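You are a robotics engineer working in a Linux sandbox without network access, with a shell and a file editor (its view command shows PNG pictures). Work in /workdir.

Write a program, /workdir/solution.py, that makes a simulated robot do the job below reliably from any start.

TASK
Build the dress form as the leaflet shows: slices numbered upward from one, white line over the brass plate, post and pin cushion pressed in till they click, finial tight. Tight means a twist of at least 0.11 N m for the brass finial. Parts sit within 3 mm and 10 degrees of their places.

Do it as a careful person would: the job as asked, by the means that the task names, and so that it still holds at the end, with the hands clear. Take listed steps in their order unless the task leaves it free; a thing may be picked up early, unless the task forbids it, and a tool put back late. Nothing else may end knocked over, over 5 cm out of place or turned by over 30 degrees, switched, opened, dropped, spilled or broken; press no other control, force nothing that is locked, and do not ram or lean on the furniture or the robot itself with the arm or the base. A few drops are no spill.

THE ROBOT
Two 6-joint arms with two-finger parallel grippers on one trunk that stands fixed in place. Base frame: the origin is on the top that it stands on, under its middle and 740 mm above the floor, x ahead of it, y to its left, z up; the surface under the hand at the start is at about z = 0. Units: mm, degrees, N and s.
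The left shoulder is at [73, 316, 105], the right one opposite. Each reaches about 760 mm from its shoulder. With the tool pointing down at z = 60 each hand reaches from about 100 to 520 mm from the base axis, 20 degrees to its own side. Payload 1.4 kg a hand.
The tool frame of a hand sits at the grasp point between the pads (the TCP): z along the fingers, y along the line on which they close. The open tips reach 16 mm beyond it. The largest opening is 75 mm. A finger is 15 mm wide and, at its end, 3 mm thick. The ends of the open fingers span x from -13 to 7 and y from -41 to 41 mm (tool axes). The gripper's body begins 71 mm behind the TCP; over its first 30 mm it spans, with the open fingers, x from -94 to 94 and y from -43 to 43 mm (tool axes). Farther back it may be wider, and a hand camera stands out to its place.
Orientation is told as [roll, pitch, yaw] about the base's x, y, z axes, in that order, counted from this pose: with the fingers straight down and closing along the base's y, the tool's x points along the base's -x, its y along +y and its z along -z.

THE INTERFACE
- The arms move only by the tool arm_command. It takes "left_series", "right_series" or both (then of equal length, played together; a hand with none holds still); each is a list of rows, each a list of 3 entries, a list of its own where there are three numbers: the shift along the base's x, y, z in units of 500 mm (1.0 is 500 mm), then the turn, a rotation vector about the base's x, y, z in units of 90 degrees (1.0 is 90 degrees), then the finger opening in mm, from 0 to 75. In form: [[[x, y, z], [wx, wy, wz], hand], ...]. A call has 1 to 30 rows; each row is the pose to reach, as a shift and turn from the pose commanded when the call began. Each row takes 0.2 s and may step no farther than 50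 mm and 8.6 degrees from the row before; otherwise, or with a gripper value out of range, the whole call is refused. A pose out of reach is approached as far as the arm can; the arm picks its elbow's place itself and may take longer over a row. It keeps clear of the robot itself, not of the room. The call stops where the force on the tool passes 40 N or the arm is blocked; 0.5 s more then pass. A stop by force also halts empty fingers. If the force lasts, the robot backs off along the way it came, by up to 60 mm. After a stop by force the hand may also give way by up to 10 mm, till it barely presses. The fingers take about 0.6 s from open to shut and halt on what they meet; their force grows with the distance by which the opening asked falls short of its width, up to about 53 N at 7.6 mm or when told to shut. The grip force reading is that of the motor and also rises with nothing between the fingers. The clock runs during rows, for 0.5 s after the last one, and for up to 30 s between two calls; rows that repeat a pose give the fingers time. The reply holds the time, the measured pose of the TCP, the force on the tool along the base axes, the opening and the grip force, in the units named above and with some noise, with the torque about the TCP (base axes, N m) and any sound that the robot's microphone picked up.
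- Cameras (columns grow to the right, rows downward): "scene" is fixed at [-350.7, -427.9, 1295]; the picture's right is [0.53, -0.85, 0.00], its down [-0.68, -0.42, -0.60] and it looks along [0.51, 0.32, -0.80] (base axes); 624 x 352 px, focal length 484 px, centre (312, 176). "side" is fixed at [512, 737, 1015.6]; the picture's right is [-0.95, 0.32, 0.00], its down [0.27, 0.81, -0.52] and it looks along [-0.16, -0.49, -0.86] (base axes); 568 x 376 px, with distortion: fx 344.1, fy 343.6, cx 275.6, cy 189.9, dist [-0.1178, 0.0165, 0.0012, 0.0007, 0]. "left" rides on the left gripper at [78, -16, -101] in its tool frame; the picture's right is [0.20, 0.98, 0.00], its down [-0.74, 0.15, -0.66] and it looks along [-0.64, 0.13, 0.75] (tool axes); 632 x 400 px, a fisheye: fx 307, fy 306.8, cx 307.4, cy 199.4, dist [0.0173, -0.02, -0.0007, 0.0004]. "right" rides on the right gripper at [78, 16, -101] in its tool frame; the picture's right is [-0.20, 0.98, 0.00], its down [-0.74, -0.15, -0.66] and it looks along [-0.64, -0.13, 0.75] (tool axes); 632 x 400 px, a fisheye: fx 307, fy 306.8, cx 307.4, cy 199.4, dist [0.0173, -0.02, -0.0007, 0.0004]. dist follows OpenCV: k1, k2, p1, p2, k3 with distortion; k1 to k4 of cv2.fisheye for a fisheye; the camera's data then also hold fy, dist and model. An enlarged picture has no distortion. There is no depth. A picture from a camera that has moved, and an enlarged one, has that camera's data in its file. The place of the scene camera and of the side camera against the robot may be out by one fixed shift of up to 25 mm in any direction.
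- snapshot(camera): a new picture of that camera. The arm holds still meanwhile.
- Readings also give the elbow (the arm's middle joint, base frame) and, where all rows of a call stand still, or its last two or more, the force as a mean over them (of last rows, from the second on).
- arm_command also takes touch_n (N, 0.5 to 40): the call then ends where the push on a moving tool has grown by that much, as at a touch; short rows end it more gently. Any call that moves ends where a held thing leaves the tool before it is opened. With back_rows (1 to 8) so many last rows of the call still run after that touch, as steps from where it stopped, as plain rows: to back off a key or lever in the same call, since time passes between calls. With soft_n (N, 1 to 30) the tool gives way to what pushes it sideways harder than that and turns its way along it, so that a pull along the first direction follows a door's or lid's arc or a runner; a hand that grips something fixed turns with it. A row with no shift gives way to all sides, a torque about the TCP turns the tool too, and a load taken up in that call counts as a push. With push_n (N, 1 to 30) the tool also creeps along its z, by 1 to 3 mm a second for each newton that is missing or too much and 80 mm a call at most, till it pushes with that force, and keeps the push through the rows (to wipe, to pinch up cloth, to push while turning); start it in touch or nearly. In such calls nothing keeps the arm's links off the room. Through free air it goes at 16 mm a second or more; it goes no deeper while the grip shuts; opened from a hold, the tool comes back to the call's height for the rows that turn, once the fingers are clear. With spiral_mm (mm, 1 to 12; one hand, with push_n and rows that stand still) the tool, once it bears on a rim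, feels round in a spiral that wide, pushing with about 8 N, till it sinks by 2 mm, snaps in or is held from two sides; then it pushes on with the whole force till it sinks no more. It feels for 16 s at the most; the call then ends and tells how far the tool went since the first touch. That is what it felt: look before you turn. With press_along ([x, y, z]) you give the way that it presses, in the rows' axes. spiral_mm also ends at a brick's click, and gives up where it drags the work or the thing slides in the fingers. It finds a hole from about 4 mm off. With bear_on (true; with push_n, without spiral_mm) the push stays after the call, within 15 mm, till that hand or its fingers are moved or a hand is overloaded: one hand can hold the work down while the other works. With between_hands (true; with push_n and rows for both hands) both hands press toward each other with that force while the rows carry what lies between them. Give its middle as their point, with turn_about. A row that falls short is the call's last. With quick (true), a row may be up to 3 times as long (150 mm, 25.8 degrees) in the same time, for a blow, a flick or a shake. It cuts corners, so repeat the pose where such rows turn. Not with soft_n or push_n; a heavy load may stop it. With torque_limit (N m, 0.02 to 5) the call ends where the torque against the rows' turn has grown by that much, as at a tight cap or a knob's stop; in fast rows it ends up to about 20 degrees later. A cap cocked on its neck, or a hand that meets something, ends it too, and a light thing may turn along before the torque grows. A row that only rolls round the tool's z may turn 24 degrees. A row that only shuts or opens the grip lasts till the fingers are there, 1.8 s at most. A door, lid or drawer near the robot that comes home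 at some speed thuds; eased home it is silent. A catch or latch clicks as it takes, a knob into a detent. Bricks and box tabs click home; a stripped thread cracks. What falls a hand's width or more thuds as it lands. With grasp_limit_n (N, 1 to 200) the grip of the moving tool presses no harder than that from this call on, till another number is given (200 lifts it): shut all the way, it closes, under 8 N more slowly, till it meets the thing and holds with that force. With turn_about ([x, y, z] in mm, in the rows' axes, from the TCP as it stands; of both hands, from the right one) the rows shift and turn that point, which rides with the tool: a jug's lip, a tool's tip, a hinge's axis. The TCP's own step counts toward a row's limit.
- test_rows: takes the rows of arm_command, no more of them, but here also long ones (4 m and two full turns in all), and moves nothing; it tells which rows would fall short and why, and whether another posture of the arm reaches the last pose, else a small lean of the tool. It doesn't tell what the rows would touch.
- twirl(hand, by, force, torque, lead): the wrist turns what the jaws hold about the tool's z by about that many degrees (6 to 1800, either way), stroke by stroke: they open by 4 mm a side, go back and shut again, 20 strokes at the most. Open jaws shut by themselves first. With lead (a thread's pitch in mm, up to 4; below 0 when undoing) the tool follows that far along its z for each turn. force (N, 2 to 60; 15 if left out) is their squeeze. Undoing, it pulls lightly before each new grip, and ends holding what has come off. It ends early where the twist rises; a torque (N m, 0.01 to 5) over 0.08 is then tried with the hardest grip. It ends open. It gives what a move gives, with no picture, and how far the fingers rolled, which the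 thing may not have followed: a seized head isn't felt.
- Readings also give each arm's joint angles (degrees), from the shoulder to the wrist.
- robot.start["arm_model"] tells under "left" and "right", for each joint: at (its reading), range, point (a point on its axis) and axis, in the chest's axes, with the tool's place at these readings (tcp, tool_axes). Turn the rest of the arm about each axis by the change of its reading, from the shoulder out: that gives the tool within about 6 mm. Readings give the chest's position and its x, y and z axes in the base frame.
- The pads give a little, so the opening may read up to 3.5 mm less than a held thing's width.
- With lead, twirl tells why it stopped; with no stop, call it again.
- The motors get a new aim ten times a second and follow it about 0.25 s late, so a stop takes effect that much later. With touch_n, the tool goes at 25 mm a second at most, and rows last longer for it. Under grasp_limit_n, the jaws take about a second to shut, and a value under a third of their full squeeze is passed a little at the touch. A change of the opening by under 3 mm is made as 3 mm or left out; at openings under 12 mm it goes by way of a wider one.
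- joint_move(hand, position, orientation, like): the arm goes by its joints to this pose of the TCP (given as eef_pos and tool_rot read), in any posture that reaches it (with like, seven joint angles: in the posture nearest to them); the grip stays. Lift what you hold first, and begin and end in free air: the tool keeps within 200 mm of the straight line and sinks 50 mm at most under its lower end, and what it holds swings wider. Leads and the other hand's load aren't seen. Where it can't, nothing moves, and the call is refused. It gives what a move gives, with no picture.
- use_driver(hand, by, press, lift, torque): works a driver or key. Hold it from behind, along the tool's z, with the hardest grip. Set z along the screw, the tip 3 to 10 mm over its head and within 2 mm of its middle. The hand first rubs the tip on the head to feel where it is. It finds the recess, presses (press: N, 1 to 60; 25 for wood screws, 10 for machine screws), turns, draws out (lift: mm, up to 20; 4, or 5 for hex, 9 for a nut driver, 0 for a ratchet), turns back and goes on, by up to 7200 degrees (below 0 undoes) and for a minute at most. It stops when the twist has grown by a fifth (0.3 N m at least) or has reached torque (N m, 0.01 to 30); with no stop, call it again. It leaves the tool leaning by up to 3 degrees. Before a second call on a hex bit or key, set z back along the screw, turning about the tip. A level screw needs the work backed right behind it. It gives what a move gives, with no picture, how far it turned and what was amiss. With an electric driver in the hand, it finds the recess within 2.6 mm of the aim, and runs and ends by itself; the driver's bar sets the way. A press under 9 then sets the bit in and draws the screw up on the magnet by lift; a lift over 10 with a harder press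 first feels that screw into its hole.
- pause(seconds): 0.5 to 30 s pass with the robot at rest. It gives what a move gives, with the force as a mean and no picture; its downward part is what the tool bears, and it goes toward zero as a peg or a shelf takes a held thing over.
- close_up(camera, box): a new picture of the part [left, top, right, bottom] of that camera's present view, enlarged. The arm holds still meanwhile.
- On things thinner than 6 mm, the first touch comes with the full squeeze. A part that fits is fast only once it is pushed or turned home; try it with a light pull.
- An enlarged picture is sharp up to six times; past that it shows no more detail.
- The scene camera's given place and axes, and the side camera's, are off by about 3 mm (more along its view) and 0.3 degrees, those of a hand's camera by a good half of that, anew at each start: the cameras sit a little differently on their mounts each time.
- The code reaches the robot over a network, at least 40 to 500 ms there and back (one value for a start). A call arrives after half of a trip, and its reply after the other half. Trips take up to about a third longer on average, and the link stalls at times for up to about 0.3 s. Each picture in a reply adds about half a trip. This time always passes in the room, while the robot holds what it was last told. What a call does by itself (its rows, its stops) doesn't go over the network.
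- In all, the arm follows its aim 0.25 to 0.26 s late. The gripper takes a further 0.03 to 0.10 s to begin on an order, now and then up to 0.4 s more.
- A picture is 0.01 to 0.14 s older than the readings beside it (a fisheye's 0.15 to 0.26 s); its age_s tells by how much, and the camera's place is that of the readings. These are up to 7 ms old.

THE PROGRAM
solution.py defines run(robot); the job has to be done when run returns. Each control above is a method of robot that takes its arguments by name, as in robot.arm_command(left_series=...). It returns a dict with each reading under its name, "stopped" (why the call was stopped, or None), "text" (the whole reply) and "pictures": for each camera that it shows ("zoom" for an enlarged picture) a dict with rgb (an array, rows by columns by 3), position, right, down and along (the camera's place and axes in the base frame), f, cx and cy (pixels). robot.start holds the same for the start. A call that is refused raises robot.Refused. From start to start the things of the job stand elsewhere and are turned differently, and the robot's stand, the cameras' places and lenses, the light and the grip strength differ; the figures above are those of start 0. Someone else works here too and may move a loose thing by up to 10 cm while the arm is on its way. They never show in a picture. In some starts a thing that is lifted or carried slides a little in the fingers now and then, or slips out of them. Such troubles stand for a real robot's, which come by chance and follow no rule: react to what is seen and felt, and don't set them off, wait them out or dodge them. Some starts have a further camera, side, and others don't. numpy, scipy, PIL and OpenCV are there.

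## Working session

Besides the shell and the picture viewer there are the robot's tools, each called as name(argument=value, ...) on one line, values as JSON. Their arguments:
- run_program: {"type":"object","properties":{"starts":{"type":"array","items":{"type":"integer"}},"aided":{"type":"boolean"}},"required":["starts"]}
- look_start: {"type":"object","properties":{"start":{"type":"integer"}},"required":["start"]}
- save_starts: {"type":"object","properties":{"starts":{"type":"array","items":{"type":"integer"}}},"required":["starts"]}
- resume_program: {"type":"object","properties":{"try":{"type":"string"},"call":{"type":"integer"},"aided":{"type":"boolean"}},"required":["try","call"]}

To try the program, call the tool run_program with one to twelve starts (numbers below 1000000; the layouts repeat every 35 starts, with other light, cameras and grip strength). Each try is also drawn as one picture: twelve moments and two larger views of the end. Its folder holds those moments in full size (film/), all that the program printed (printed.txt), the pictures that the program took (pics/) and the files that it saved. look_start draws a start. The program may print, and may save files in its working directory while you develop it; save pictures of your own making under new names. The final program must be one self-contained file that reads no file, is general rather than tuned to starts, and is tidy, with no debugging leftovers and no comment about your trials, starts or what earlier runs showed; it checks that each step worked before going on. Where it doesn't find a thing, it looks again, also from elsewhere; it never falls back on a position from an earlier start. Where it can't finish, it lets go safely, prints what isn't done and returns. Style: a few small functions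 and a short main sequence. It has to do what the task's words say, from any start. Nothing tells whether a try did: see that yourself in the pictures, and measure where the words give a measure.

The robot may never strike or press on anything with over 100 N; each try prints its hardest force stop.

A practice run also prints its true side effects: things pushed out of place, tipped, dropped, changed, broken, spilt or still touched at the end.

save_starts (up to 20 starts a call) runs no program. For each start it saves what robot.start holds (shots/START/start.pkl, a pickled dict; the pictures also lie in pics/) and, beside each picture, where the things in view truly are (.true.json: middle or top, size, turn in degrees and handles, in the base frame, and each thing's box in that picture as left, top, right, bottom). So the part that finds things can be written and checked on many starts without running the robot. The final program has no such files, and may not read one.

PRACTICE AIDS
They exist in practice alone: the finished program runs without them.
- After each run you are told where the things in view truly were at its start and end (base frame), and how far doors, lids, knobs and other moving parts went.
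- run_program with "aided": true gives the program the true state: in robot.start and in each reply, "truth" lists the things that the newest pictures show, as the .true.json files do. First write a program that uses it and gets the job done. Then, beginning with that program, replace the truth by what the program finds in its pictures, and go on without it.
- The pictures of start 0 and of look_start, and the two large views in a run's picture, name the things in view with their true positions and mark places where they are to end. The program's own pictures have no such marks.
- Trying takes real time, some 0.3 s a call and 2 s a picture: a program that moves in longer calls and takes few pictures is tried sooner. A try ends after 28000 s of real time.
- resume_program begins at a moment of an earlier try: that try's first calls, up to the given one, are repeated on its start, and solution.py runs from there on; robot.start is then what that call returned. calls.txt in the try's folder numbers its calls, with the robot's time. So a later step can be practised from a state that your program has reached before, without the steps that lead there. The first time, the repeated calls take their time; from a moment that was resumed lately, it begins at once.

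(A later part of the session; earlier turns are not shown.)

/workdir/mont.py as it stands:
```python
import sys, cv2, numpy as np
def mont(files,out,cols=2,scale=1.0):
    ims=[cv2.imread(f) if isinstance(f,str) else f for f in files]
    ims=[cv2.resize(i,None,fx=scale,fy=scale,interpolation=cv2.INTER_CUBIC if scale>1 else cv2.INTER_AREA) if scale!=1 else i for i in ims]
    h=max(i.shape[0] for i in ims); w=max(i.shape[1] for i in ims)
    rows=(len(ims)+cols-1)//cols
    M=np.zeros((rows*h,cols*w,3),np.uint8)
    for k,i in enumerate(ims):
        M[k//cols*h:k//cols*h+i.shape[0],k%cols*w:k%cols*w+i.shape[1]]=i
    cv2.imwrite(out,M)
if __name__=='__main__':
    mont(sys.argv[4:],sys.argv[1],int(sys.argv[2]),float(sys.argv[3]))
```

View /workdir/v/a.png

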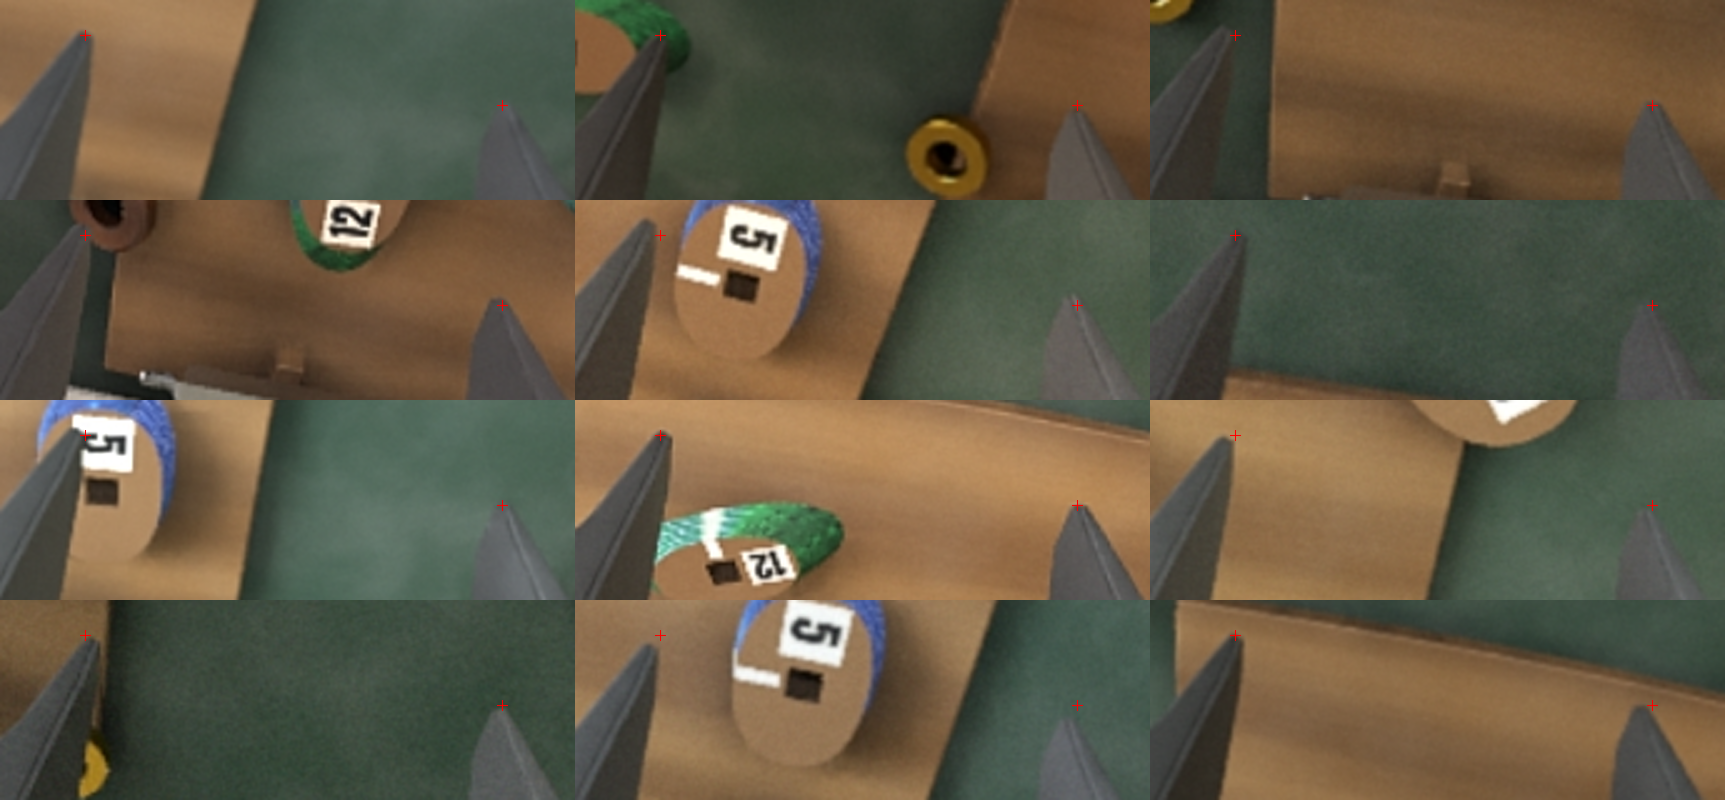

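```bash
cd /workdir; mkdir -p src
cat > src/a_geom.py <<'EOF'
"""Builds the dress form with the two arms and their hand cameras.

Lengths are in mm, angles in degrees, poses are 4 x 4 matrices in the base frame.
"""
import itertools
from dataclasses import dataclass, field

import cv2
import numpy as np
from scipy import ndimage
from scipy.spatial import cKDTree
from scipy.spatial.transform import Rotation

UP = np.array([0.0, 0.0, 1.0])
DOWN = np.diag([-1.0, 1.0, -1.0])


class Failed(Exception):
    """A step did not work."""


# ---------------------------------------------------------------- geometry

def rot(vector):
    return Rotation.from_rotvec(np.array(vector, float), degrees=True).as_matrix()


def rotvec(matrix):
    return Rotation.from_matrix(matrix[..., :3, :3]).as_rotvec(degrees=True)


def frame(axes=np.eye(3), at=(0, 0, 0)):
    axes, at = np.asarray(axes, float), np.asarray(at, float)
    pose = np.zeros(np.broadcast_shapes(axes.shape[:-2], at.shape[:-1]) + (4, 4))
    pose[..., :3, :3], pose[..., :3, 3], pose[..., 3, 3] = axes, at, 1
    return pose


def inv(pose):
    return np.linalg.inv(pose)


def apply(pose, points):
    return np.asarray(points, float) @ np.swapaxes(pose[..., :3, :3], -1, -2) + (
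        pose[..., None, :3, 3] if pose.ndim > 2 else pose[:3, 3])


def shifted(pose, by):
    return frame(at=by) @ pose


def turned(pose, vector, about):
    return frame(rot(vector), about) @ frame(at=-np.asarray(about, float)) @ pose


def norm(v):
    return np.linalg.norm(v, axis=-1)


def unit(v):
    return v / (norm(v)[..., None] + 1e-12)


def wrap(angle, period=360):
    return (angle + period / 2) % period - period / 2


def heading(v):
    return np.degrees(np.arctan2(v[..., 1], v[..., 0]))


def toward(angle):
    a = np.radians(angle)
    return np.stack([np.cos(a), np.sin(a), 0 * a], -1)


def lean(pose):
    return np.degrees(np.arccos(np.clip(pose[2, 2], -1, 1)))


def apart(a, b):
    """Distance and angle between poses."""
    return norm(a[..., :3, 3] - b[..., :3, 3]), norm(rotvec(a @ inv(b)))


def flat(at, yaw=0.0):
    return frame(rot(UP * yaw), at)


def tool(at, azimuth, tilt=0.0, spin=0.0):
    """Hand pose whose fingers lean from straight down toward the azimuth; the camera trails them."""
    return frame(rot(UP * azimuth) @ rot([0, -tilt, 0]) @ rot(UP * spin) @ DOWN, at)


def between(a, b, step=20.0, turn=6.0):
    """Poses along the straight way from a (left out) to b."""
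    distance, angle = apart(a, b)
    count = int(max(distance / step, angle / turn)) + 1
    part = np.arange(1, count + 1)[:, None] / count
    return frame(rot(part * rotvec(b @ inv(a))) @ a[:3, :3], a[:3, 3] + part * (b[:3, 3] - a[:3, 3]))


def filled(corners, step):
    """Points spread over a box-like solid given by its 2 x 2 x 2 corners."""
    grid = np.array(corners, float)
    for axis in range(3):
        low, high = np.take(grid, [0], axis), np.take(grid, [1], axis)
        count = int(norm(high - low).max() / step) + 2
        grid = np.concatenate([low + (high - low) * t for t in np.linspace(0, 1, count)], axis)
    skin = np.ones(grid.shape[:3], bool)
    skin[1:-1, 1:-1, 1:-1] = False
    return grid[skin]


def box(xs, ys, zs):
    return np.array([[[(x, y, z) for z in zs] for y in ys] for x in xs], float)


# ---------------------------------------------------------------- the arm's build

SHOULDER = np.array([20.0, 0.0, 105.0])
UPPER_ARM, FOREARM, FOREARM_BEND, WRIST_LINK = 264.0, 252.2, 13.76, 74.0
WRIST_TO_TCP = np.array([44.0, 0.0, 166.3])
JOINT_LOW = np.array([-140.0, -88, 16, -88, -88, -118])
JOINT_HIGH = np.array([140.0, 118, 175, 88, 88, 118])
JOINT_STIFFNESS = np.radians([80.0, 80, 80, 10, 10, 10])
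FINGER_SECTIONS = [(16, -9, 3, 3), (6, -14, 6, 5), (-20, -36, 8, 12), (-48, -66, 10, 19),
                   (-62, -94, 11, 23), (-78, -94, 11, 23)]


def links(q, foot):
    """Shoulder, elbow, forearm end, wrist and tool pose for joint angles q."""
    q = np.asarray(q, float)
    swing = frame(rot(q[..., :1] * UP), foot)

    def pitched(angle):
        return frame(rot(angle[..., None] * [0, 1, 0]))

    shoulder = swing @ frame(at=SHOULDER) @ pitched(q[..., 1])
    elbow = shoulder @ frame(at=UP * UPPER_ARM) @ pitched(q[..., 2] - FOREARM_BEND)
    end = elbow @ frame(at=UP * FOREARM) @ pitched(q[..., 3] + FOREARM_BEND - 180)
    wrist = end @ frame(at=-UP * WRIST_LINK) @ frame(rot(q[..., 4:5] * [1, 0, 0]))
    hand = wrist @ frame(rot(q[..., 5:6] * UP) @ DOWN) @ frame(at=WRIST_TO_TCP)
    return shoulder, elbow, end, wrist, hand


def solve_joints(pose, foot):
    """Joint angles for a tool pose; nan where it is out of reach."""
    wrist = pose[..., :3, 3] - pose[..., :3, :3] @ WRIST_TO_TCP - foot
    yaw = heading(wrist)
    m = rot(-yaw[..., None] * UP) @ pose[..., :3, :3] @ DOWN
    pitch = np.arctan2(m[..., 0, 2], m[..., 2, 2])
    out = norm(wrist[..., :2]) + WRIST_LINK * np.sin(pitch) - SHOULDER[0]
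    high = wrist[..., 2] + WRIST_LINK * np.cos(pitch) - SHOULDER[2]
    cosine = (out ** 2 + high ** 2 - UPPER_ARM ** 2 - FOREARM ** 2) / (2 * UPPER_ARM * FOREARM)
    bend = np.arccos(np.where(np.abs(cosine) <= 1, cosine, np.nan))
    lift = np.arctan2(out, high) - np.arctan2(FOREARM * np.sin(bend), UPPER_ARM + FOREARM * np.cos(bend))
    bend = bend + np.radians(FOREARM_BEND)
    rest = [lift, bend, np.pi + pitch - lift - bend, np.arcsin(np.clip(-m[..., 1, 2], -1, 1)),
            np.arctan2(m[..., 1, 0], m[..., 1, 1])]
    return np.stack([yaw, *np.degrees(rest)], -1)


def finger_solids(gap):
    """Convex pieces of both fingers, in the tool frame."""
    return [np.array([[[(x, side * (gap / 2 + y), z) for y in (0, thick)] for x in (back, front)]
                      for z, back, front, thick in pair])
            for side in (-1, 1) for pair in zip(FINGER_SECTIONS, FINGER_SECTIONS[1:])]


PALM = box((-94, 12), (-45, 45), (-95, -71))
MOTOR = box((-85, -12), (-31, 31), (-195, -95))
EOF
cat > src/b_pic.py <<'EOF'


# ---------------------------------------------------------------- pictures

class Picture:
    """A picture of a hand camera with its lens and its calibrated pose."""

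    def __init__(self, data, hand, joints, mount, gap):
        self.rgb = np.asarray(data["rgb"])
        self.hand, self.joints, self.gap = hand, joints, gap
        self.centre = np.array([data["cx"], data["cy"]]) - 0.5
        self.focal = np.array([data["f"], data.get("fy", data["f"])])
        self.lens = data["dist"] if data.get("model") == "fisheye" else None
        axes = Rotation.from_matrix(np.transpose([data["right"], data["down"], data["along"]]))
        self.read_pose = frame(axes.as_matrix(), data["position"])
        self.pose, self.mount = self.read_pose, mount
        self._free = None

    @property
    def eye(self):
        return self.pose[:3, 3]

    def bend(self, angle):
        return 1 + np.polyval([*self.lens[::-1], 0], angle ** 2)

    def pixels(self, local):
        if self.lens is None:
            plane = local[..., :2] / np.maximum(local[..., 2:], 1e-3)
        else:
            angle = np.minimum(np.arctan2(norm(local[..., :2]), local[..., 2]), 1.5)
            plane = unit(local[..., :2]) * (angle * self.bend(angle))[..., None]
        return np.clip(plane * self.focal + self.centre, -9000, 9000)

    def project(self, points):
        return self.pixels(apply(inv(self.pose), points))

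    def rays(self, pixels):
        """Directions in the camera's own axes."""
        plane = (np.asarray(pixels, float) - self.centre) / self.focal
        if self.lens is None:
            return unit(np.concatenate([plane, np.ones_like(plane[..., :1])], -1))
        angle = radius = norm(plane)
        for _ in range(6):
            angle = radius / self.bend(angle)
        return np.concatenate([unit(plane) * np.sin(angle)[..., None], np.cos(angle)[..., None]], -1)

    def cover(self, solids, margin):
        """Mask of the pixels that convex solids, given in the tool frame, take up."""
        mask = np.zeros(self.rgb.shape[:2], np.uint8)
        for solid in solids:
            outline = self.pixels(apply(inv(self.mount), filled(solid, 15)))
            cv2.fillConvexPoly(mask, cv2.convexHull(outline.astype(np.int32)), 1)
        return cv2.distanceTransform(1 - mask, cv2.DIST_L2, 3) <= margin * self.focal[0] / 130

    @property
    def free(self):
        """Mask of the pixels that show neither the gripper nor the lens's rim."""
        if self._free is None:
            self._free = ~self.cover(finger_solids(self.gap) + [PALM], 1.5)
            if self.lens is not None:
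                grid = np.indices(self._free.shape)[::-1].transpose(1, 2, 0)
                self._free &= norm(grid - self.centre) < self.focal[0]
            self._free[[0, 1, -2, -1]] = self._free[:, [0, 1, -2, -1]] = False
        return self._free

    def shows(self, pixels):
        height, width = self.free.shape
        u, v = np.moveaxis(np.rint(pixels).astype(int), -1, 0)
        return self.free[np.clip(v, 0, height - 1), np.clip(u, 0, width - 1)]

    def colours(self, pixels, image=None):
        """Colours at an array of pixels."""
        image = self.rgb if image is None else image
        where = np.asarray(pixels, np.float32)
        rows = where if where.ndim == 3 else where.reshape(-1, 1, 2)
        found = cv2.remap(image, rows, None, cv2.INTER_LINEAR, borderMode=cv2.BORDER_REPLICATE)
        return found.reshape(where.shape[:-1] + image.shape[2:]).astype(np.float32)
EOF
cat > src/c_arm.py <<'EOF'


# ---------------------------------------------------------------- one arm

OFFSET, SAG, MOUNT_TURN, MOUNT_SHIFT = slice(0, 6), 6, slice(7, 10), slice(10, 13)


class Arm:
    """One arm: its readings, its calibration and its elementary moves.

    Poses going in and out are true poses; the calibration turns them into readings and back.
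    """

    def __init__(self, robot, name):
        self.robot, self.name, self.reply = robot, name, robot.start
        self.foot = np.array([*robot.start["arm_model"][name]["point"][0][:2], 0.0])
        self.side = np.sign(self.foot[1])
        self.errors = np.zeros(13)
        self.aim, self.gap, self.load = self.reading, 75.0, np.zeros((0, 3))
        self.fisheye = Picture(robot.start["pictures"][name], name, None, None, self.gap)
        self.given_mount = inv(self.reading) @ self.fisheye.read_pose
        self.sounds = ""

    def value(self, key):
        return np.array(self.reply[f"{self.name}_{key}"], float)

    @property
    def reading(self):
        axes = Rotation.from_euler("xyz", self.value("tool_rot"), degrees=True).as_matrix()
        return frame(axes @ DOWN, self.value("eef_pos"))

    def read_joints(self, reading):
        return solve_joints(reading, self.foot)

    @property
    def joints(self):
        yaw, lift, _, bend, pitch, swing, spin = self.value("joint angles")
        q = self.read_joints(self.reading)
        told = np.array([-self.side * yaw, lift, bend, pitch, self.side * (swing - 90), self.side * spin])
        return q if np.abs(q - told).max() < 1 else told

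    def slack(self, q, errors=None):
        """True joint angles less the read ones."""
        errors = self.errors if errors is None else errors
        reach = np.sin(np.radians(q[..., 1])) + 0.6 * np.sin(np.radians(q[..., 1] + q[..., 2] - FOREARM_BEND))
        return errors[OFFSET] + errors[SAG] * reach[..., None] * np.eye(6)[1]

    def true_pose(self, q, errors=None):
        return links(q + self.slack(q, errors), self.foot)[-1]

    def mount(self, errors=None):
        errors = self.errors if errors is None else errors
        return self.given_mount @ frame(rot(errors[MOUNT_TURN]), errors[MOUNT_SHIFT])

    @property
    def pose(self):
        return self.true_pose(self.joints)

    def joints_for(self, pose, margin=2.0):
        """Joint readings at which the tool truly has this pose; nan where there are none."""
        q = solve_joints(pose, self.foot)
        q = q - self.slack(q)
        inside = np.all((q > JOINT_LOW + margin) & (q < JOINT_HIGH - margin), -1)
        return np.where(inside[..., None], q, np.nan)

    def reaches(self, poses, margin=2.0):
        return bool(np.isfinite(self.joints_for(np.asarray(poses), margin)).all())

    def play(self, joints, rest=0, **options):
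        """Commands a series of joint readings. Returns why it was stopped, or None."""
        if not np.isfinite(joints).all():
            raise Failed(f"a pose is out of the {self.name} arm's reach")
        poses = list(links(np.atleast_2d(joints), self.foot)[-1])
        return self.command(poses + poses[-1:] * rest, **options)

    def command(self, readings, **options):
        while len(readings):
            size = 1
            while size < min(30, len(readings)) and apart(readings[size], self.aim)[1] < 150:
                size += 1
            part, readings = np.array(readings[:size]), readings[size:]
            rows = [[((pose[:3, 3] - self.aim[:3, 3]) / 500).tolist(),
                     (rotvec(pose @ inv(self.aim)) / 90).tolist(), float(self.gap)] for pose in part]
            self.reply = self.robot.arm_command(**{f"{self.name}_series": rows}, **options)
            self.sounds += " ".join(line for line in self.reply["text"].splitlines() if "sound" in line)
            if self.reply["stopped"]:
                self.aim = self.reading
                return self.reply["stopped"]
            self.aim = part[-1]
        return None

    def line(self, pose, step=15.0, rest=0, **options):
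        """Moves straight to a pose."""
        start = self.true_pose(self.read_joints(self.aim))
        start = start if np.isfinite(start).all() else self.pose
        return self.play(self.joints_for(between(start, pose, step), margin=-1), rest, **options)

    def settle(self, pose, within=0.7, tries=6):
        """Comes to rest at a nearby pose in free air, making up for the joints' friction."""
        for _ in range(tries):
            distance, angle = apart(self.pose, pose)
            if distance < within and angle < within:
                break
            self.aim = self.reading
            self.line(pose, rest=1)
        self.aim = self.reading

    def grip(self, gap, force=200):
        self.gap = gap
        self.command([self.aim] * 2, grasp_limit_n=force)
        return float(self.value("finger_gap"))

    def place_camera(self, picture):
        read = links(picture.joints, self.foot)[-1]
        picture.pose = self.true_pose(picture.joints) @ self.mount() @ inv(read @ self.given_mount) @ picture.read_pose
        picture.mount = inv(self.true_pose(picture.joints)) @ picture.pose
        return picture

    def picture(self, data):
        return self.place_camera(Picture(data, self.name, self.joints, None, float(self.value("finger_gap"))))

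    def snapshot(self):
        return self.picture(self.robot.snapshot(camera=self.name)["pictures"][self.name])

    def close_up(self, point, radius):
        """An enlarged picture of what lies within a radius of a point."""
        local = apply(inv(self.pose @ self.mount()), point)
        height, width = self.fisheye.rgb.shape[:2]
        half = np.clip(self.fisheye.focal[0] * radius / norm(local), 53, 150)
        u, v = np.clip(self.fisheye.pixels(local), half, [width - half, height - half])
        corners = [int(u - half), int(v - half), int(u + half), int(v + half)]
        return self.picture(self.robot.close_up(camera=self.name, box=corners)["pictures"]["zoom"])

    def hand_points(self, gap):
        """Points on the hand's surface, in the tool frame."""
        camera = apply(self.mount(), filled(box((-12, 12), (-12, 12), (-24, 0)), 8))
        stalk = np.linspace([-15, 0, -135], camera.mean(0), 12)
        solids = [filled(solid, 9) for solid in finger_solids(gap) + [PALM]] + [filled(MOTOR, 16)]
        return np.concatenate(solids + [camera, stalk + [0, 5, 5], stalk + [0, -5, 5]])

    def body_points(self, q, hand):
        """Points on the arm and on the hand, one set for each row of joint readings."""
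        shoulder, elbow, end, wrist, pose = links(q + self.slack(q), self.foot)
        return np.concatenate([apply(shoulder, UPPER_POINTS), apply(elbow, FORE_POINTS),
                               apply(end, WRIST_POINTS), apply(pose, hand)], -2)


UPPER_POINTS = filled(box((-32, 32), (-32, 32), (90, 300)), 22)
FORE_POINTS = filled(box((-55, 45), (-32, 32), (0, 280)), 22)
WRIST_POINTS = filled(box((-30, 85), (-32, 32), (-105, 0)), 22)


# ---------------------------------------------------------------- free space

class Ground:
    """Heights of everything on the table, on a grid; the arms keep above it."""

    CELL, CORNER, SHAPE = 2.0, np.array([-120.0, -900.0]), (480, 1050)
    PLACES = np.moveaxis(np.indices(SHAPE), 0, -1) * CELL + CORNER

    def __init__(self, heights=None):
        self.heights = np.zeros(self.SHAPE, np.float32) if heights is None else heights.astype(np.float32)

    @classmethod
    def cells(cls, points):
        index = np.rint((np.asarray(points)[..., :2] - cls.CORNER) / cls.CELL).astype(int)
        return np.clip(index[..., 0], 0, cls.SHAPE[0] - 1), np.clip(index[..., 1], 0, cls.SHAPE[1] - 1)

    def at(self, points):
        return self.heights[self.cells(points)]

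    def with_solid(self, points):
        """The ground with the outline of these points raised to the highest of them."""
        heights, mask = self.heights.copy(), np.zeros(self.SHAPE, np.uint8)
        cv2.fillConvexPoly(mask, cv2.convexHull(np.stack(self.cells(points)[::-1], -1).astype(np.int32)), 1)
        heights[mask > 0] = np.maximum(heights[mask > 0], np.max(np.asarray(points)[:, 2]))
        return Ground(heights)

    def with_points(self, points, radius):
        heights = np.zeros(self.SHAPE, np.float32)
        np.maximum.at(heights, self.cells(points), points[:, 2])
        return Ground(np.maximum(self.heights, Ground(heights).grown(radius).heights))

    def grown(self, radius, higher=0.0):
        size = 2 * int(round(radius / self.CELL)) + 1
        return Ground(cv2.dilate(self.heights, cv2.getStructuringElement(cv2.MORPH_ELLIPSE, (size, size))) + higher)

    def clearance(self, points):
        return (points[..., 2] - self.at(points)).min(-1)


def joint_steps(a, b, size):
    count = int(np.max(np.abs(b - a) * [1.5, 1.3, 1.2, 0.8, 0.7, 0.6]) / size) + 1
    return a + (b - a) * np.arange(1, count + 1)[:, None] / count


def find_path(start, goal, is_free, rng):
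    """Waypoints in joint space between two free postures, by two trees that grow toward each other."""
    def passes(a, b):
        return is_free(joint_steps(a, b, 2.0)).all()

    low = np.minimum(np.minimum(start, goal) - 10, [start[0] - 20, -70, 50, 20, -30, -60])
    high = np.maximum(np.maximum(start, goal) + 10, [start[0] + 20, 30, 150, 84, 30, 60])
    low, high = np.maximum(low, JOINT_LOW + 3), np.minimum(high, JOINT_HIGH - 3)
    trees = [[[start]], [[goal]]]
    path = [start, goal] if passes(start, goal) else None
    for turn in range(1500):
        if path:
            break
        grow, meet = trees[turn % 2], trees[1 - turn % 2]
        wish = rng.uniform(low, high)
        branch = min(grow, key=lambda way: norm(way[-1] - wish))
        step = branch[-1] + (wish - branch[-1]) * min(1, rng.uniform(10, 60) / norm(wish - branch[-1]))
        if passes(branch[-1], step):
            grow.append(branch + [step])
            other = min(meet, key=lambda way: norm(way[-1] - step))
            if passes(step, other[-1]):
                path = (grow[-1] + other[::-1])[::-1 if turn % 2 else 1]
    if path is None:
        raise Failed("no free way for the arm")
    for _ in range(30 if len(path) > 2 else 0):
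        fine = [start] + [q for a, b in zip(path, path[1:]) for q in joint_steps(a, b, 12.0)]
        i, j = sorted(rng.choice(len(fine), 2, replace=False))
        if passes(fine[i], fine[j]):
            path = fine[:i + 1] + fine[j:]
    return path


def row_steps(path, foot):
    """Cuts a joint path into evenly long rows that the arm accepts."""
    fine = np.concatenate([path[:1]] + [joint_steps(a, b, 0.4) for a, b in zip(path, path[1:])])
    poses = links(fine, foot)[-1]
    distance, angle = apart(poses[1:], poses[:-1])
    progress = np.concatenate([[0], np.cumsum(np.maximum(distance / 36, angle / 6.8))])
    count = int(progress[-1]) + 1
    marks = np.concatenate([[0.4], np.arange(1, count), [count - 0.4, count]]) * progress[-1] / count
    return fine[np.minimum(np.searchsorted(progress, marks), len(fine) - 1)]


def travel(arm, goal, ground):
    """Moves the arm, with what it holds, through free air to a pose."""
    start, end = arm.joints, arm.joints_for(goal)
    if not np.isfinite(end).all():
        raise Failed(f"a pose is out of the {arm.name} arm's reach")
    hand = np.concatenate([arm.hand_points(float(arm.value("finger_gap"))), arm.hand_points(arm.gap), arm.load]
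                          if not len(arm.load) else [arm.hand_points(float(arm.value("finger_gap"))), arm.load])
    for margin in (24, 16, 10, 5, 2, 0):
        padded = ground.grown(margin, margin)

        def is_free(q):
            return padded.clearance(arm.body_points(q, hand)) > 0

        if is_free(np.array([start, end])).all():
            path = find_path(start, end, is_free, np.random.default_rng(0))
            arm.aim = arm.reading
            if arm.play(row_steps(np.array(path), arm.foot), rest=2):
                raise Failed(f"the {arm.name} arm was stopped on its way")
            return
    raise Failed(f"no room for the {arm.name} arm")
EOF
cat > src/d_cal.py <<'EOF'


# ---------------------------------------------------------------- calibration

def features(picture):
    grey = cv2.cvtColor(picture.rgb, cv2.COLOR_RGB2GRAY)
    mask = cv2.erode(picture.free.astype(np.uint8), np.ones((11, 11), np.uint8))
    spots, looks = cv2.SIFT_create(1200, contrastThreshold=0.015, enable_precise_upscale=True).detectAndCompute(grey, mask)
    if len(spots) < 8:
        return np.zeros((0, 3)), np.zeros((0, 128), np.float32)
    return picture.rays([spot.pt for spot in spots]), np.sqrt(looks / looks.sum(1, keepdims=True))


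def matches(one, other):
    """Index pairs of features that look alike and fit one relative camera pose."""
    if min(len(one[0]), len(other[0])) < 12:
        return []
    alike = one[1] @ other[1].T
    second, best = np.sqrt(np.maximum(0, 2 - 2 * np.partition(alike, -2, 1)[:, -2:])).T
    pairs = np.stack([np.arange(len(alike)), alike.argmax(1)], 1)[best < 0.75 * second]
    if len(pairs) < 12:
        return []
    a, b = one[0][pairs[:, 0]], other[0][pairs[:, 1]]
    _, good = cv2.findEssentialMat(a[:, :2] / a[:, 2:], b[:, :2] / b[:, 2:], np.eye(3), cv2.RANSAC, 0.999, 0.004)
    return pairs[good[:, 0] > 0] if good is not None and good.sum() >= 12 else []


def crossing(eyes, rays):
    """The point nearest to some rays."""
    across = np.eye(3) - rays[:, :, None] * rays[:, None, :]
    return np.linalg.solve(across.sum(0) + 1e-6 * np.eye(3), np.einsum("nij,nj->i", across, eyes))


def tracks(pictures):
    """Points seen in several pictures, and their sightings as picture index, point index and ray."""
    found = [features(picture) for picture in pictures]
    group = {}
    for i, j in itertools.combinations(range(len(pictures)), 2):
        for a, b in matches(found[i], found[j]):
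            joined = group.get((i, a), {(i, a)}) | group.get((j, b), {(j, b)})
            if len({index for index, _ in joined}) == len(joined):
                group.update({member: joined for member in joined})
    points, sightings = [], []
    for members in sorted({tuple(sorted(members)) for members in group.values() if len(members) > 2}):
        eyes = np.array([pictures[i].eye for i, _ in members])
        rays = np.array([pictures[i].pose[:3, :3] @ found[i][0][k] for i, k in members])
        point = crossing(eyes, rays)
        agree = (unit(point - eyes) * rays).sum(1) > np.cos(0.16)
        if agree.sum() > 2 and norm(point - eyes).min() > 90:
            sightings += [(i, len(points), *found[i][0][k]) for (i, k), ok in zip(members, agree) if ok]
            points.append(point)
    if len(points) < 60:
        raise Failed("too few landmarks to calibrate the arms")
    sightings = np.array(sightings)
    return np.array(points), sightings[:, 0].astype(int), sightings[:, 1].astype(int), sightings[:, 2:]


def camera_slopes(arm, q, errors):
    """A camera's pose and how it shifts and turns with each of the arm's errors."""
    poses = np.array([arm.true_pose(q, e) @ arm.mount(e) for e in np.vstack([errors, errors + 0.01 * np.eye(13)])])
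    return poses[0], np.hstack([poses[1:, :3, 3] - poses[0, :3, 3], rotvec(poses[1:] @ inv(poses[0]))]).T / 0.01


def calibrate(arms, pictures):
    """Finds the joint offsets and camera mounts that make the pictures agree. Returns well seen points."""
    points, shot, point, rays = tracks(pictures)
    first = unit(np.cross(rays, [0, 1, 0]))
    sideways = np.stack([first, np.cross(rays, first)], 1) * pictures[0].focal[0]
    owner = [[arm.name for arm in arms].index(picture.hand) for picture in pictures]
    joints = [arms[k].read_joints(p.read_pose @ inv(arms[k].given_mount)) for k, p in zip(owner, pictures)]
    count, shared = len(pictures), 13 * len(arms)
    spread = np.concatenate([np.tile([1.5, 1.5, 1.5, 4, 4, 4, 0.3, 0.2, 0.2, 0.2, 1.5, 1.5, 2.0], len(arms)),
                             np.full(6 * count, 0.14)])
    values = np.zeros(len(spread))
    for step in range(30):
        poses, slopes = np.zeros((count, 4, 4)), np.zeros((count, 6, len(values)))
        for i, k in enumerate(owner):
            errors, play = slice(13 * k, 13 * k + 13), slice(shared + 6 * i, shared + 6 * i + 6)
            poses[i], slopes[i, :, errors] = camera_slopes(arms[k], joints[i] + values[play], values[errors])
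            slopes[i, :, play] = slopes[i, :, errors][:, OFFSET]
        away = points[point] - poses[shot, :3, 3]
        across = np.einsum("nij,nkj->nik", sideways, poses[shot, :3, :3]) / norm(away)[:, None, None]
        miss = np.einsum("nij,nj->ni", across, away)
        by_point = across - miss[:, :, None] * away[:, None] / norm(away)[:, None, None] ** 2
        by_camera = np.concatenate([-by_point, np.radians(np.cross(by_point, away[:, None]))], 2)
        weight = 4 / (1 + (norm(miss) / max(0.7, 20 * 0.75 ** step)) ** 2)
        camera_step, point_step = bundle_step(by_camera, by_point, miss, weight, shot, point,
                                              slopes.reshape(6 * count, -1), values, spread)
        values, points = values + camera_step, points + point_step
    for k, arm in enumerate(arms):
        arm.errors = values[13 * k:13 * k + 13]
    for picture, pose, k in zip(pictures, poses, owner):
        picture.pose, picture.mount, picture._free = pose, arms[k].mount(), None
    good = norm(miss) < 1.0
    if min(good[np.array(owner)[shot] == k].sum() for k in range(len(arms))) < 150:
        raise Failed("the pictures do not agree well enough to calibrate the arms")
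    firmness = np.zeros((len(points), 3, 3))
    np.add.at(firmness, point[good], np.einsum("nij,nik->njk", by_point, by_point)[good])
    return points[(np.bincount(point[good], minlength=len(points)) > 2) & (np.linalg.eigvalsh(firmness)[:, 0] > 0.02)]


def bundle_step(by_camera, by_point, miss, weight, shot, point, slopes, values, spread):
    """One Gauss-Newton step for the calibration values and the points."""
    cameras, count = len(slopes) // 6, point.max() + 1
    both = np.concatenate([by_camera, by_point], 2)
    square = np.einsum("n,nij,nik->njk", weight, both, both)
    pull = np.einsum("n,nij,ni->nj", weight, both, miss)
    cc, pp, cp = np.zeros((cameras, cameras, 6, 6)), np.zeros((count, 3, 3)), np.zeros((cameras, count, 6, 3))
    c, p = np.zeros((cameras, 6)), np.zeros((count, 3))
    for total, index, part in ((cc, (shot, shot), square[:, :6, :6]), (pp, point, square[:, 6:, 6:]),
                               (cp, (shot, point), square[:, :6, 6:]), (c, shot, pull[:, :6]), (p, point, pull[:, 6:])):
        np.add.at(total, index, part)
    loose = np.linalg.inv(pp + 1e-5 * np.eye(3))
    cc, coupled, cp = (m.transpose(0, 2, 1, 3).reshape(6 * cameras, -1) for m in (cc, cp @ loose, cp))
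    matrix = slopes.T @ (cc - coupled @ cp.T) @ slopes + np.diag(spread ** -2.0)
    step = -np.linalg.solve(matrix, slopes.T @ (c.ravel() - coupled @ p.ravel()) + values / spread ** 2)
    return step, -np.einsum("nij,nj->ni", loose, p + (cp.T @ (slopes @ step)).reshape(-1, 3))


# azimuth, distance and height of the hand; its azimuth against that, tilt and spin
SURVEY = [(80, 200, 160, 0, 0, 0), (75, 380, 155, 0, 0, -90), (60, 420, 190, 0, 20, 0), (50, 350, 155, 0, 0, 95),
          (40, 190, 160, 0, 0, 0), (25, 300, 290, -10, 42, 0), (20, 330, 155, 0, 0, 0), (5, 300, 165, 60, 22, 20),
          (0, 170, 160, 0, 0, 0), (0, 330, 155, 0, 0, -95), (-15, 290, 165, -60, 22, -20), (-20, 280, 290, 10, 40, 0),
          (-25, 350, 155, 0, 0, 0), (-35, 200, 160, 0, 0, -85), (-40, 190, 160, 0, 0, 0), (-45, 400, 190, 10, 18, 0),
          (-50, 350, 155, 0, 0, 90), (-55, 250, 160, 0, 0, -40)]


def survey_poses(arm):
    return [tool(arm.foot + distance * toward(arm.side * azimuth) + UP * height,
                 arm.side * (azimuth + off), tilt, arm.side * spin)
            for azimuth, distance, height, off, tilt, spin in SURVEY]


def robot_ground(ground, other):
    """The ground with the trunk, the arms' feet and the other arm on it."""
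    ground = ground.with_points(np.array([[0, 0, 900.0]]), 38).with_points(np.array([[0, 0, 130.0]]), 62)
    feet = np.array([other.foot, other.foot * [1, -1, 1]])
    ground = ground.with_points(feet + UP * 110, 44).with_points(feet + UP * 12 - [25, 0, 0], 62)
    return ground.with_points(other.body_points(other.joints[None], other.hand_points(75.0))[0], 20)


def survey(arm, ground):
    """Pictures of the arm's half of the table. The arm ends at its own side."""
    pictures = []
    for pose in survey_poses(arm)[::-1]:
        travel(arm, pose, ground)
        pictures.append(arm.snapshot())
    return pictures
EOF
cat > build.py <<'EOF'
import sys, glob
src=''.join(open(f).read() for f in sorted(glob.glob('/workdir/src/*.py')))
open('/workdir/lib.py','w').write(src)
tail=''.join(open(f).read() for f in sys.argv[1:])
open('/workdir/solution.py','w').write(src+('\n\n'+tail if tail else ''))
print(len(src.splitlines()),'lines')
EOF
python3 build.py; python3 - <<'EOF'
import pickle, time
from lib import *
np.set_printoptions(precision=2,suppress=True,linewidth=170)
start,log=pickle.load(open('runs/005_start0/log.pkl','rb'))
class R: pass
r=R(); r.start=start
L=Arm(r,'left'); Rr=Arm(r,'right')
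print(L.foot,L.joints,start['left_joint angles'],Rr.joints,start['right_joint angles'])
e=[]
for rep,s,T in log:
    L.reply=rep; y,l,_,b,p,sw,sp=rep['left_joint angles']; e.append(L.read_joints(L.reading)-[-y,l,b,p,sw-90,sp])
    assert apart(links(L.joints,L.foot)[-1],L.reading)[0]<.01
print(np.mean(e,0),np.std(e,0))
L.reply=start
print(len(L.hand_points(75.)),len(UPPER_POINTS),len(FORE_POINTS),len(WRIST_POINTS))
g=robot_ground(Ground(40+2*np.maximum(0,Ground.PLACES[...,0]-480)),Rr)
for A in (L,):
  for P in survey_poses(A):
    q=A.joints_for(P); print(P[:3,3].round(),q, g.grown(16,16).clearance(A.body_points(q[None],A.hand_points(75.))) if np.isfinite(q).all() else None)
pics=[]
for rep,s,T in log[:4]:
    L.reply=rep; p=L.picture(s['pictures']['left']); im=p.rgb[...,::-1].copy(); cs,_=cv2.findContours(p.free.astype(np.uint8),cv2.RETR_LIST,1); cv2.drawContours(im,cs,-1,(0,0,255)); pics.append(im)
from mont import mont; mont(pics[:2],'v/a.png',2,1.4)
EOF
```

```text
656 lines
[ 60. 300.   0.] [ 50.96   3.49 102.43  73.52   0.58 -50.77] [-50.9, 3.5, 0.0, 102.5, 73.5, 90.6, -50.7] [ 0.41 25.87 73.89 81.64  0.31 -0.41] [0.4, 25.9, 0.0, 73.9, 81.7, 89.7, 0.4]
[ 0.01  0.   -0.01  0.   -0.01 -0.01] [0.05 0.05 0.06 0.05 0.06 0.05]
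1906 140 240 128
[ 95. 497. 160.] [ 80.    -5.67 102.01  83.67  -0.    -0.  ] [65.4]
[158. 667. 155.] [nan nan nan nan nan nan] None
[270. 664. 190.] [60.   28.22 53.85 77.94 -0.   -0.  ] [63.35]
[285. 568. 155.] [57.22 17.57 77.38 85.05 -0.   87.78] [61.58]
[206. 422. 160.] [ 40.    -7.82 103.89  83.93  -0.     0.  ] [63.81]
[332. 427. 290.] [ 28.51 -12.69  83.78  67.71  -8.99 -10.12] [59.77]
[370. 413. 155.] [nan nan nan nan nan nan] None
[359. 326. 165.] [ 2.25 -1.6  96.57 74.55 19.45 80.95] [68.07]
[230. 300. 160.] [  0.   -12.12 107.4   84.72  -0.     0.  ] [60.27]
[390. 300. 155.] [ -7.65  12.93  83.32  83.76  -0.   -87.35] [64.33]
[340. 225. 165.] [-12.14  -3.75  98.61  74.7  -19.47 -81.06] [66.72]
[323. 204. 290.] [-23.5  -14.6   83.94  71.44   8.63  10.42] [58.03]
[377. 152. 155.] [nan nan nan nan nan nan] None
[224. 185. 160.] [-47.14 -13.31 108.31  85.    -0.   -72.86] [59.22]
[206. 178. 160.] [-40.    -7.82 103.89  83.93  -0.     0.  ] [63.81]
[343.  17. 190.] [-45.24  25.04  58.28  78.94   3.15   9.75] [65.06]
[285.  32. 155.] [-42.83  18.49  76.16  85.35  -0.    82.83] [60.97]
[203.  95. 160.] [-60.69   3.24  93.3   83.47  -0.   -34.31] [67.05]
```

View /workdir/v/a.png

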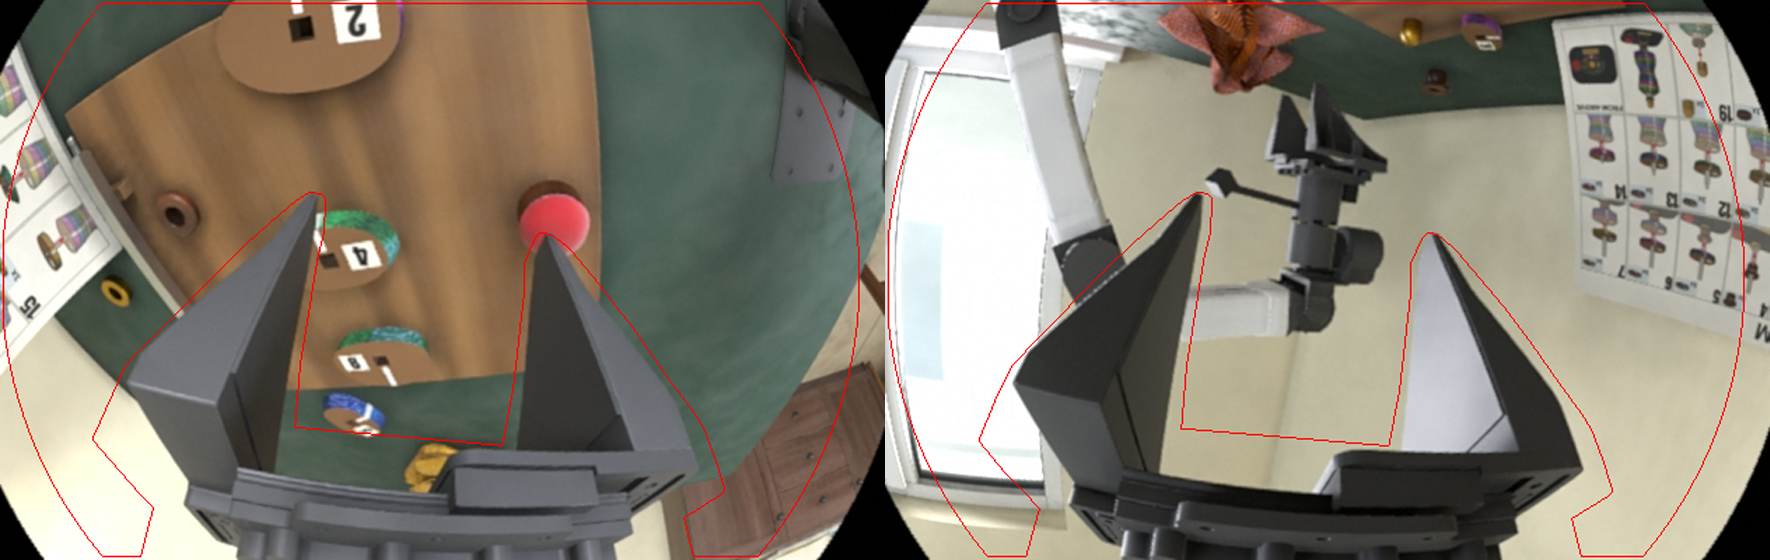

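```bash
cd /workdir && ls && wc -l src/* && cat build.py
```

```text
__pycache__
ba.py
build.py
fitm.py
kin.py
lib.py
mont.py
pics
runs
sfm.py
shots
solution.py
src
start0
v
  172 src/a_geom.py
   77 src/b_pic.py
  259 src/c_arm.py
  148 src/d_cal.py
  656 total
import sys, glob
src=''.join(open(f).read() for f in sorted(glob.glob('/workdir/src/*.py')))
open('/workdir/lib.py','w').write(src)
tail=''.join(open(f).read() for f in sys.argv[1:])
open('/workdir/solution.py','w').write(src+('\n\n'+tail if tail else ''))
print(len(src.splitlines()),'lines')
```

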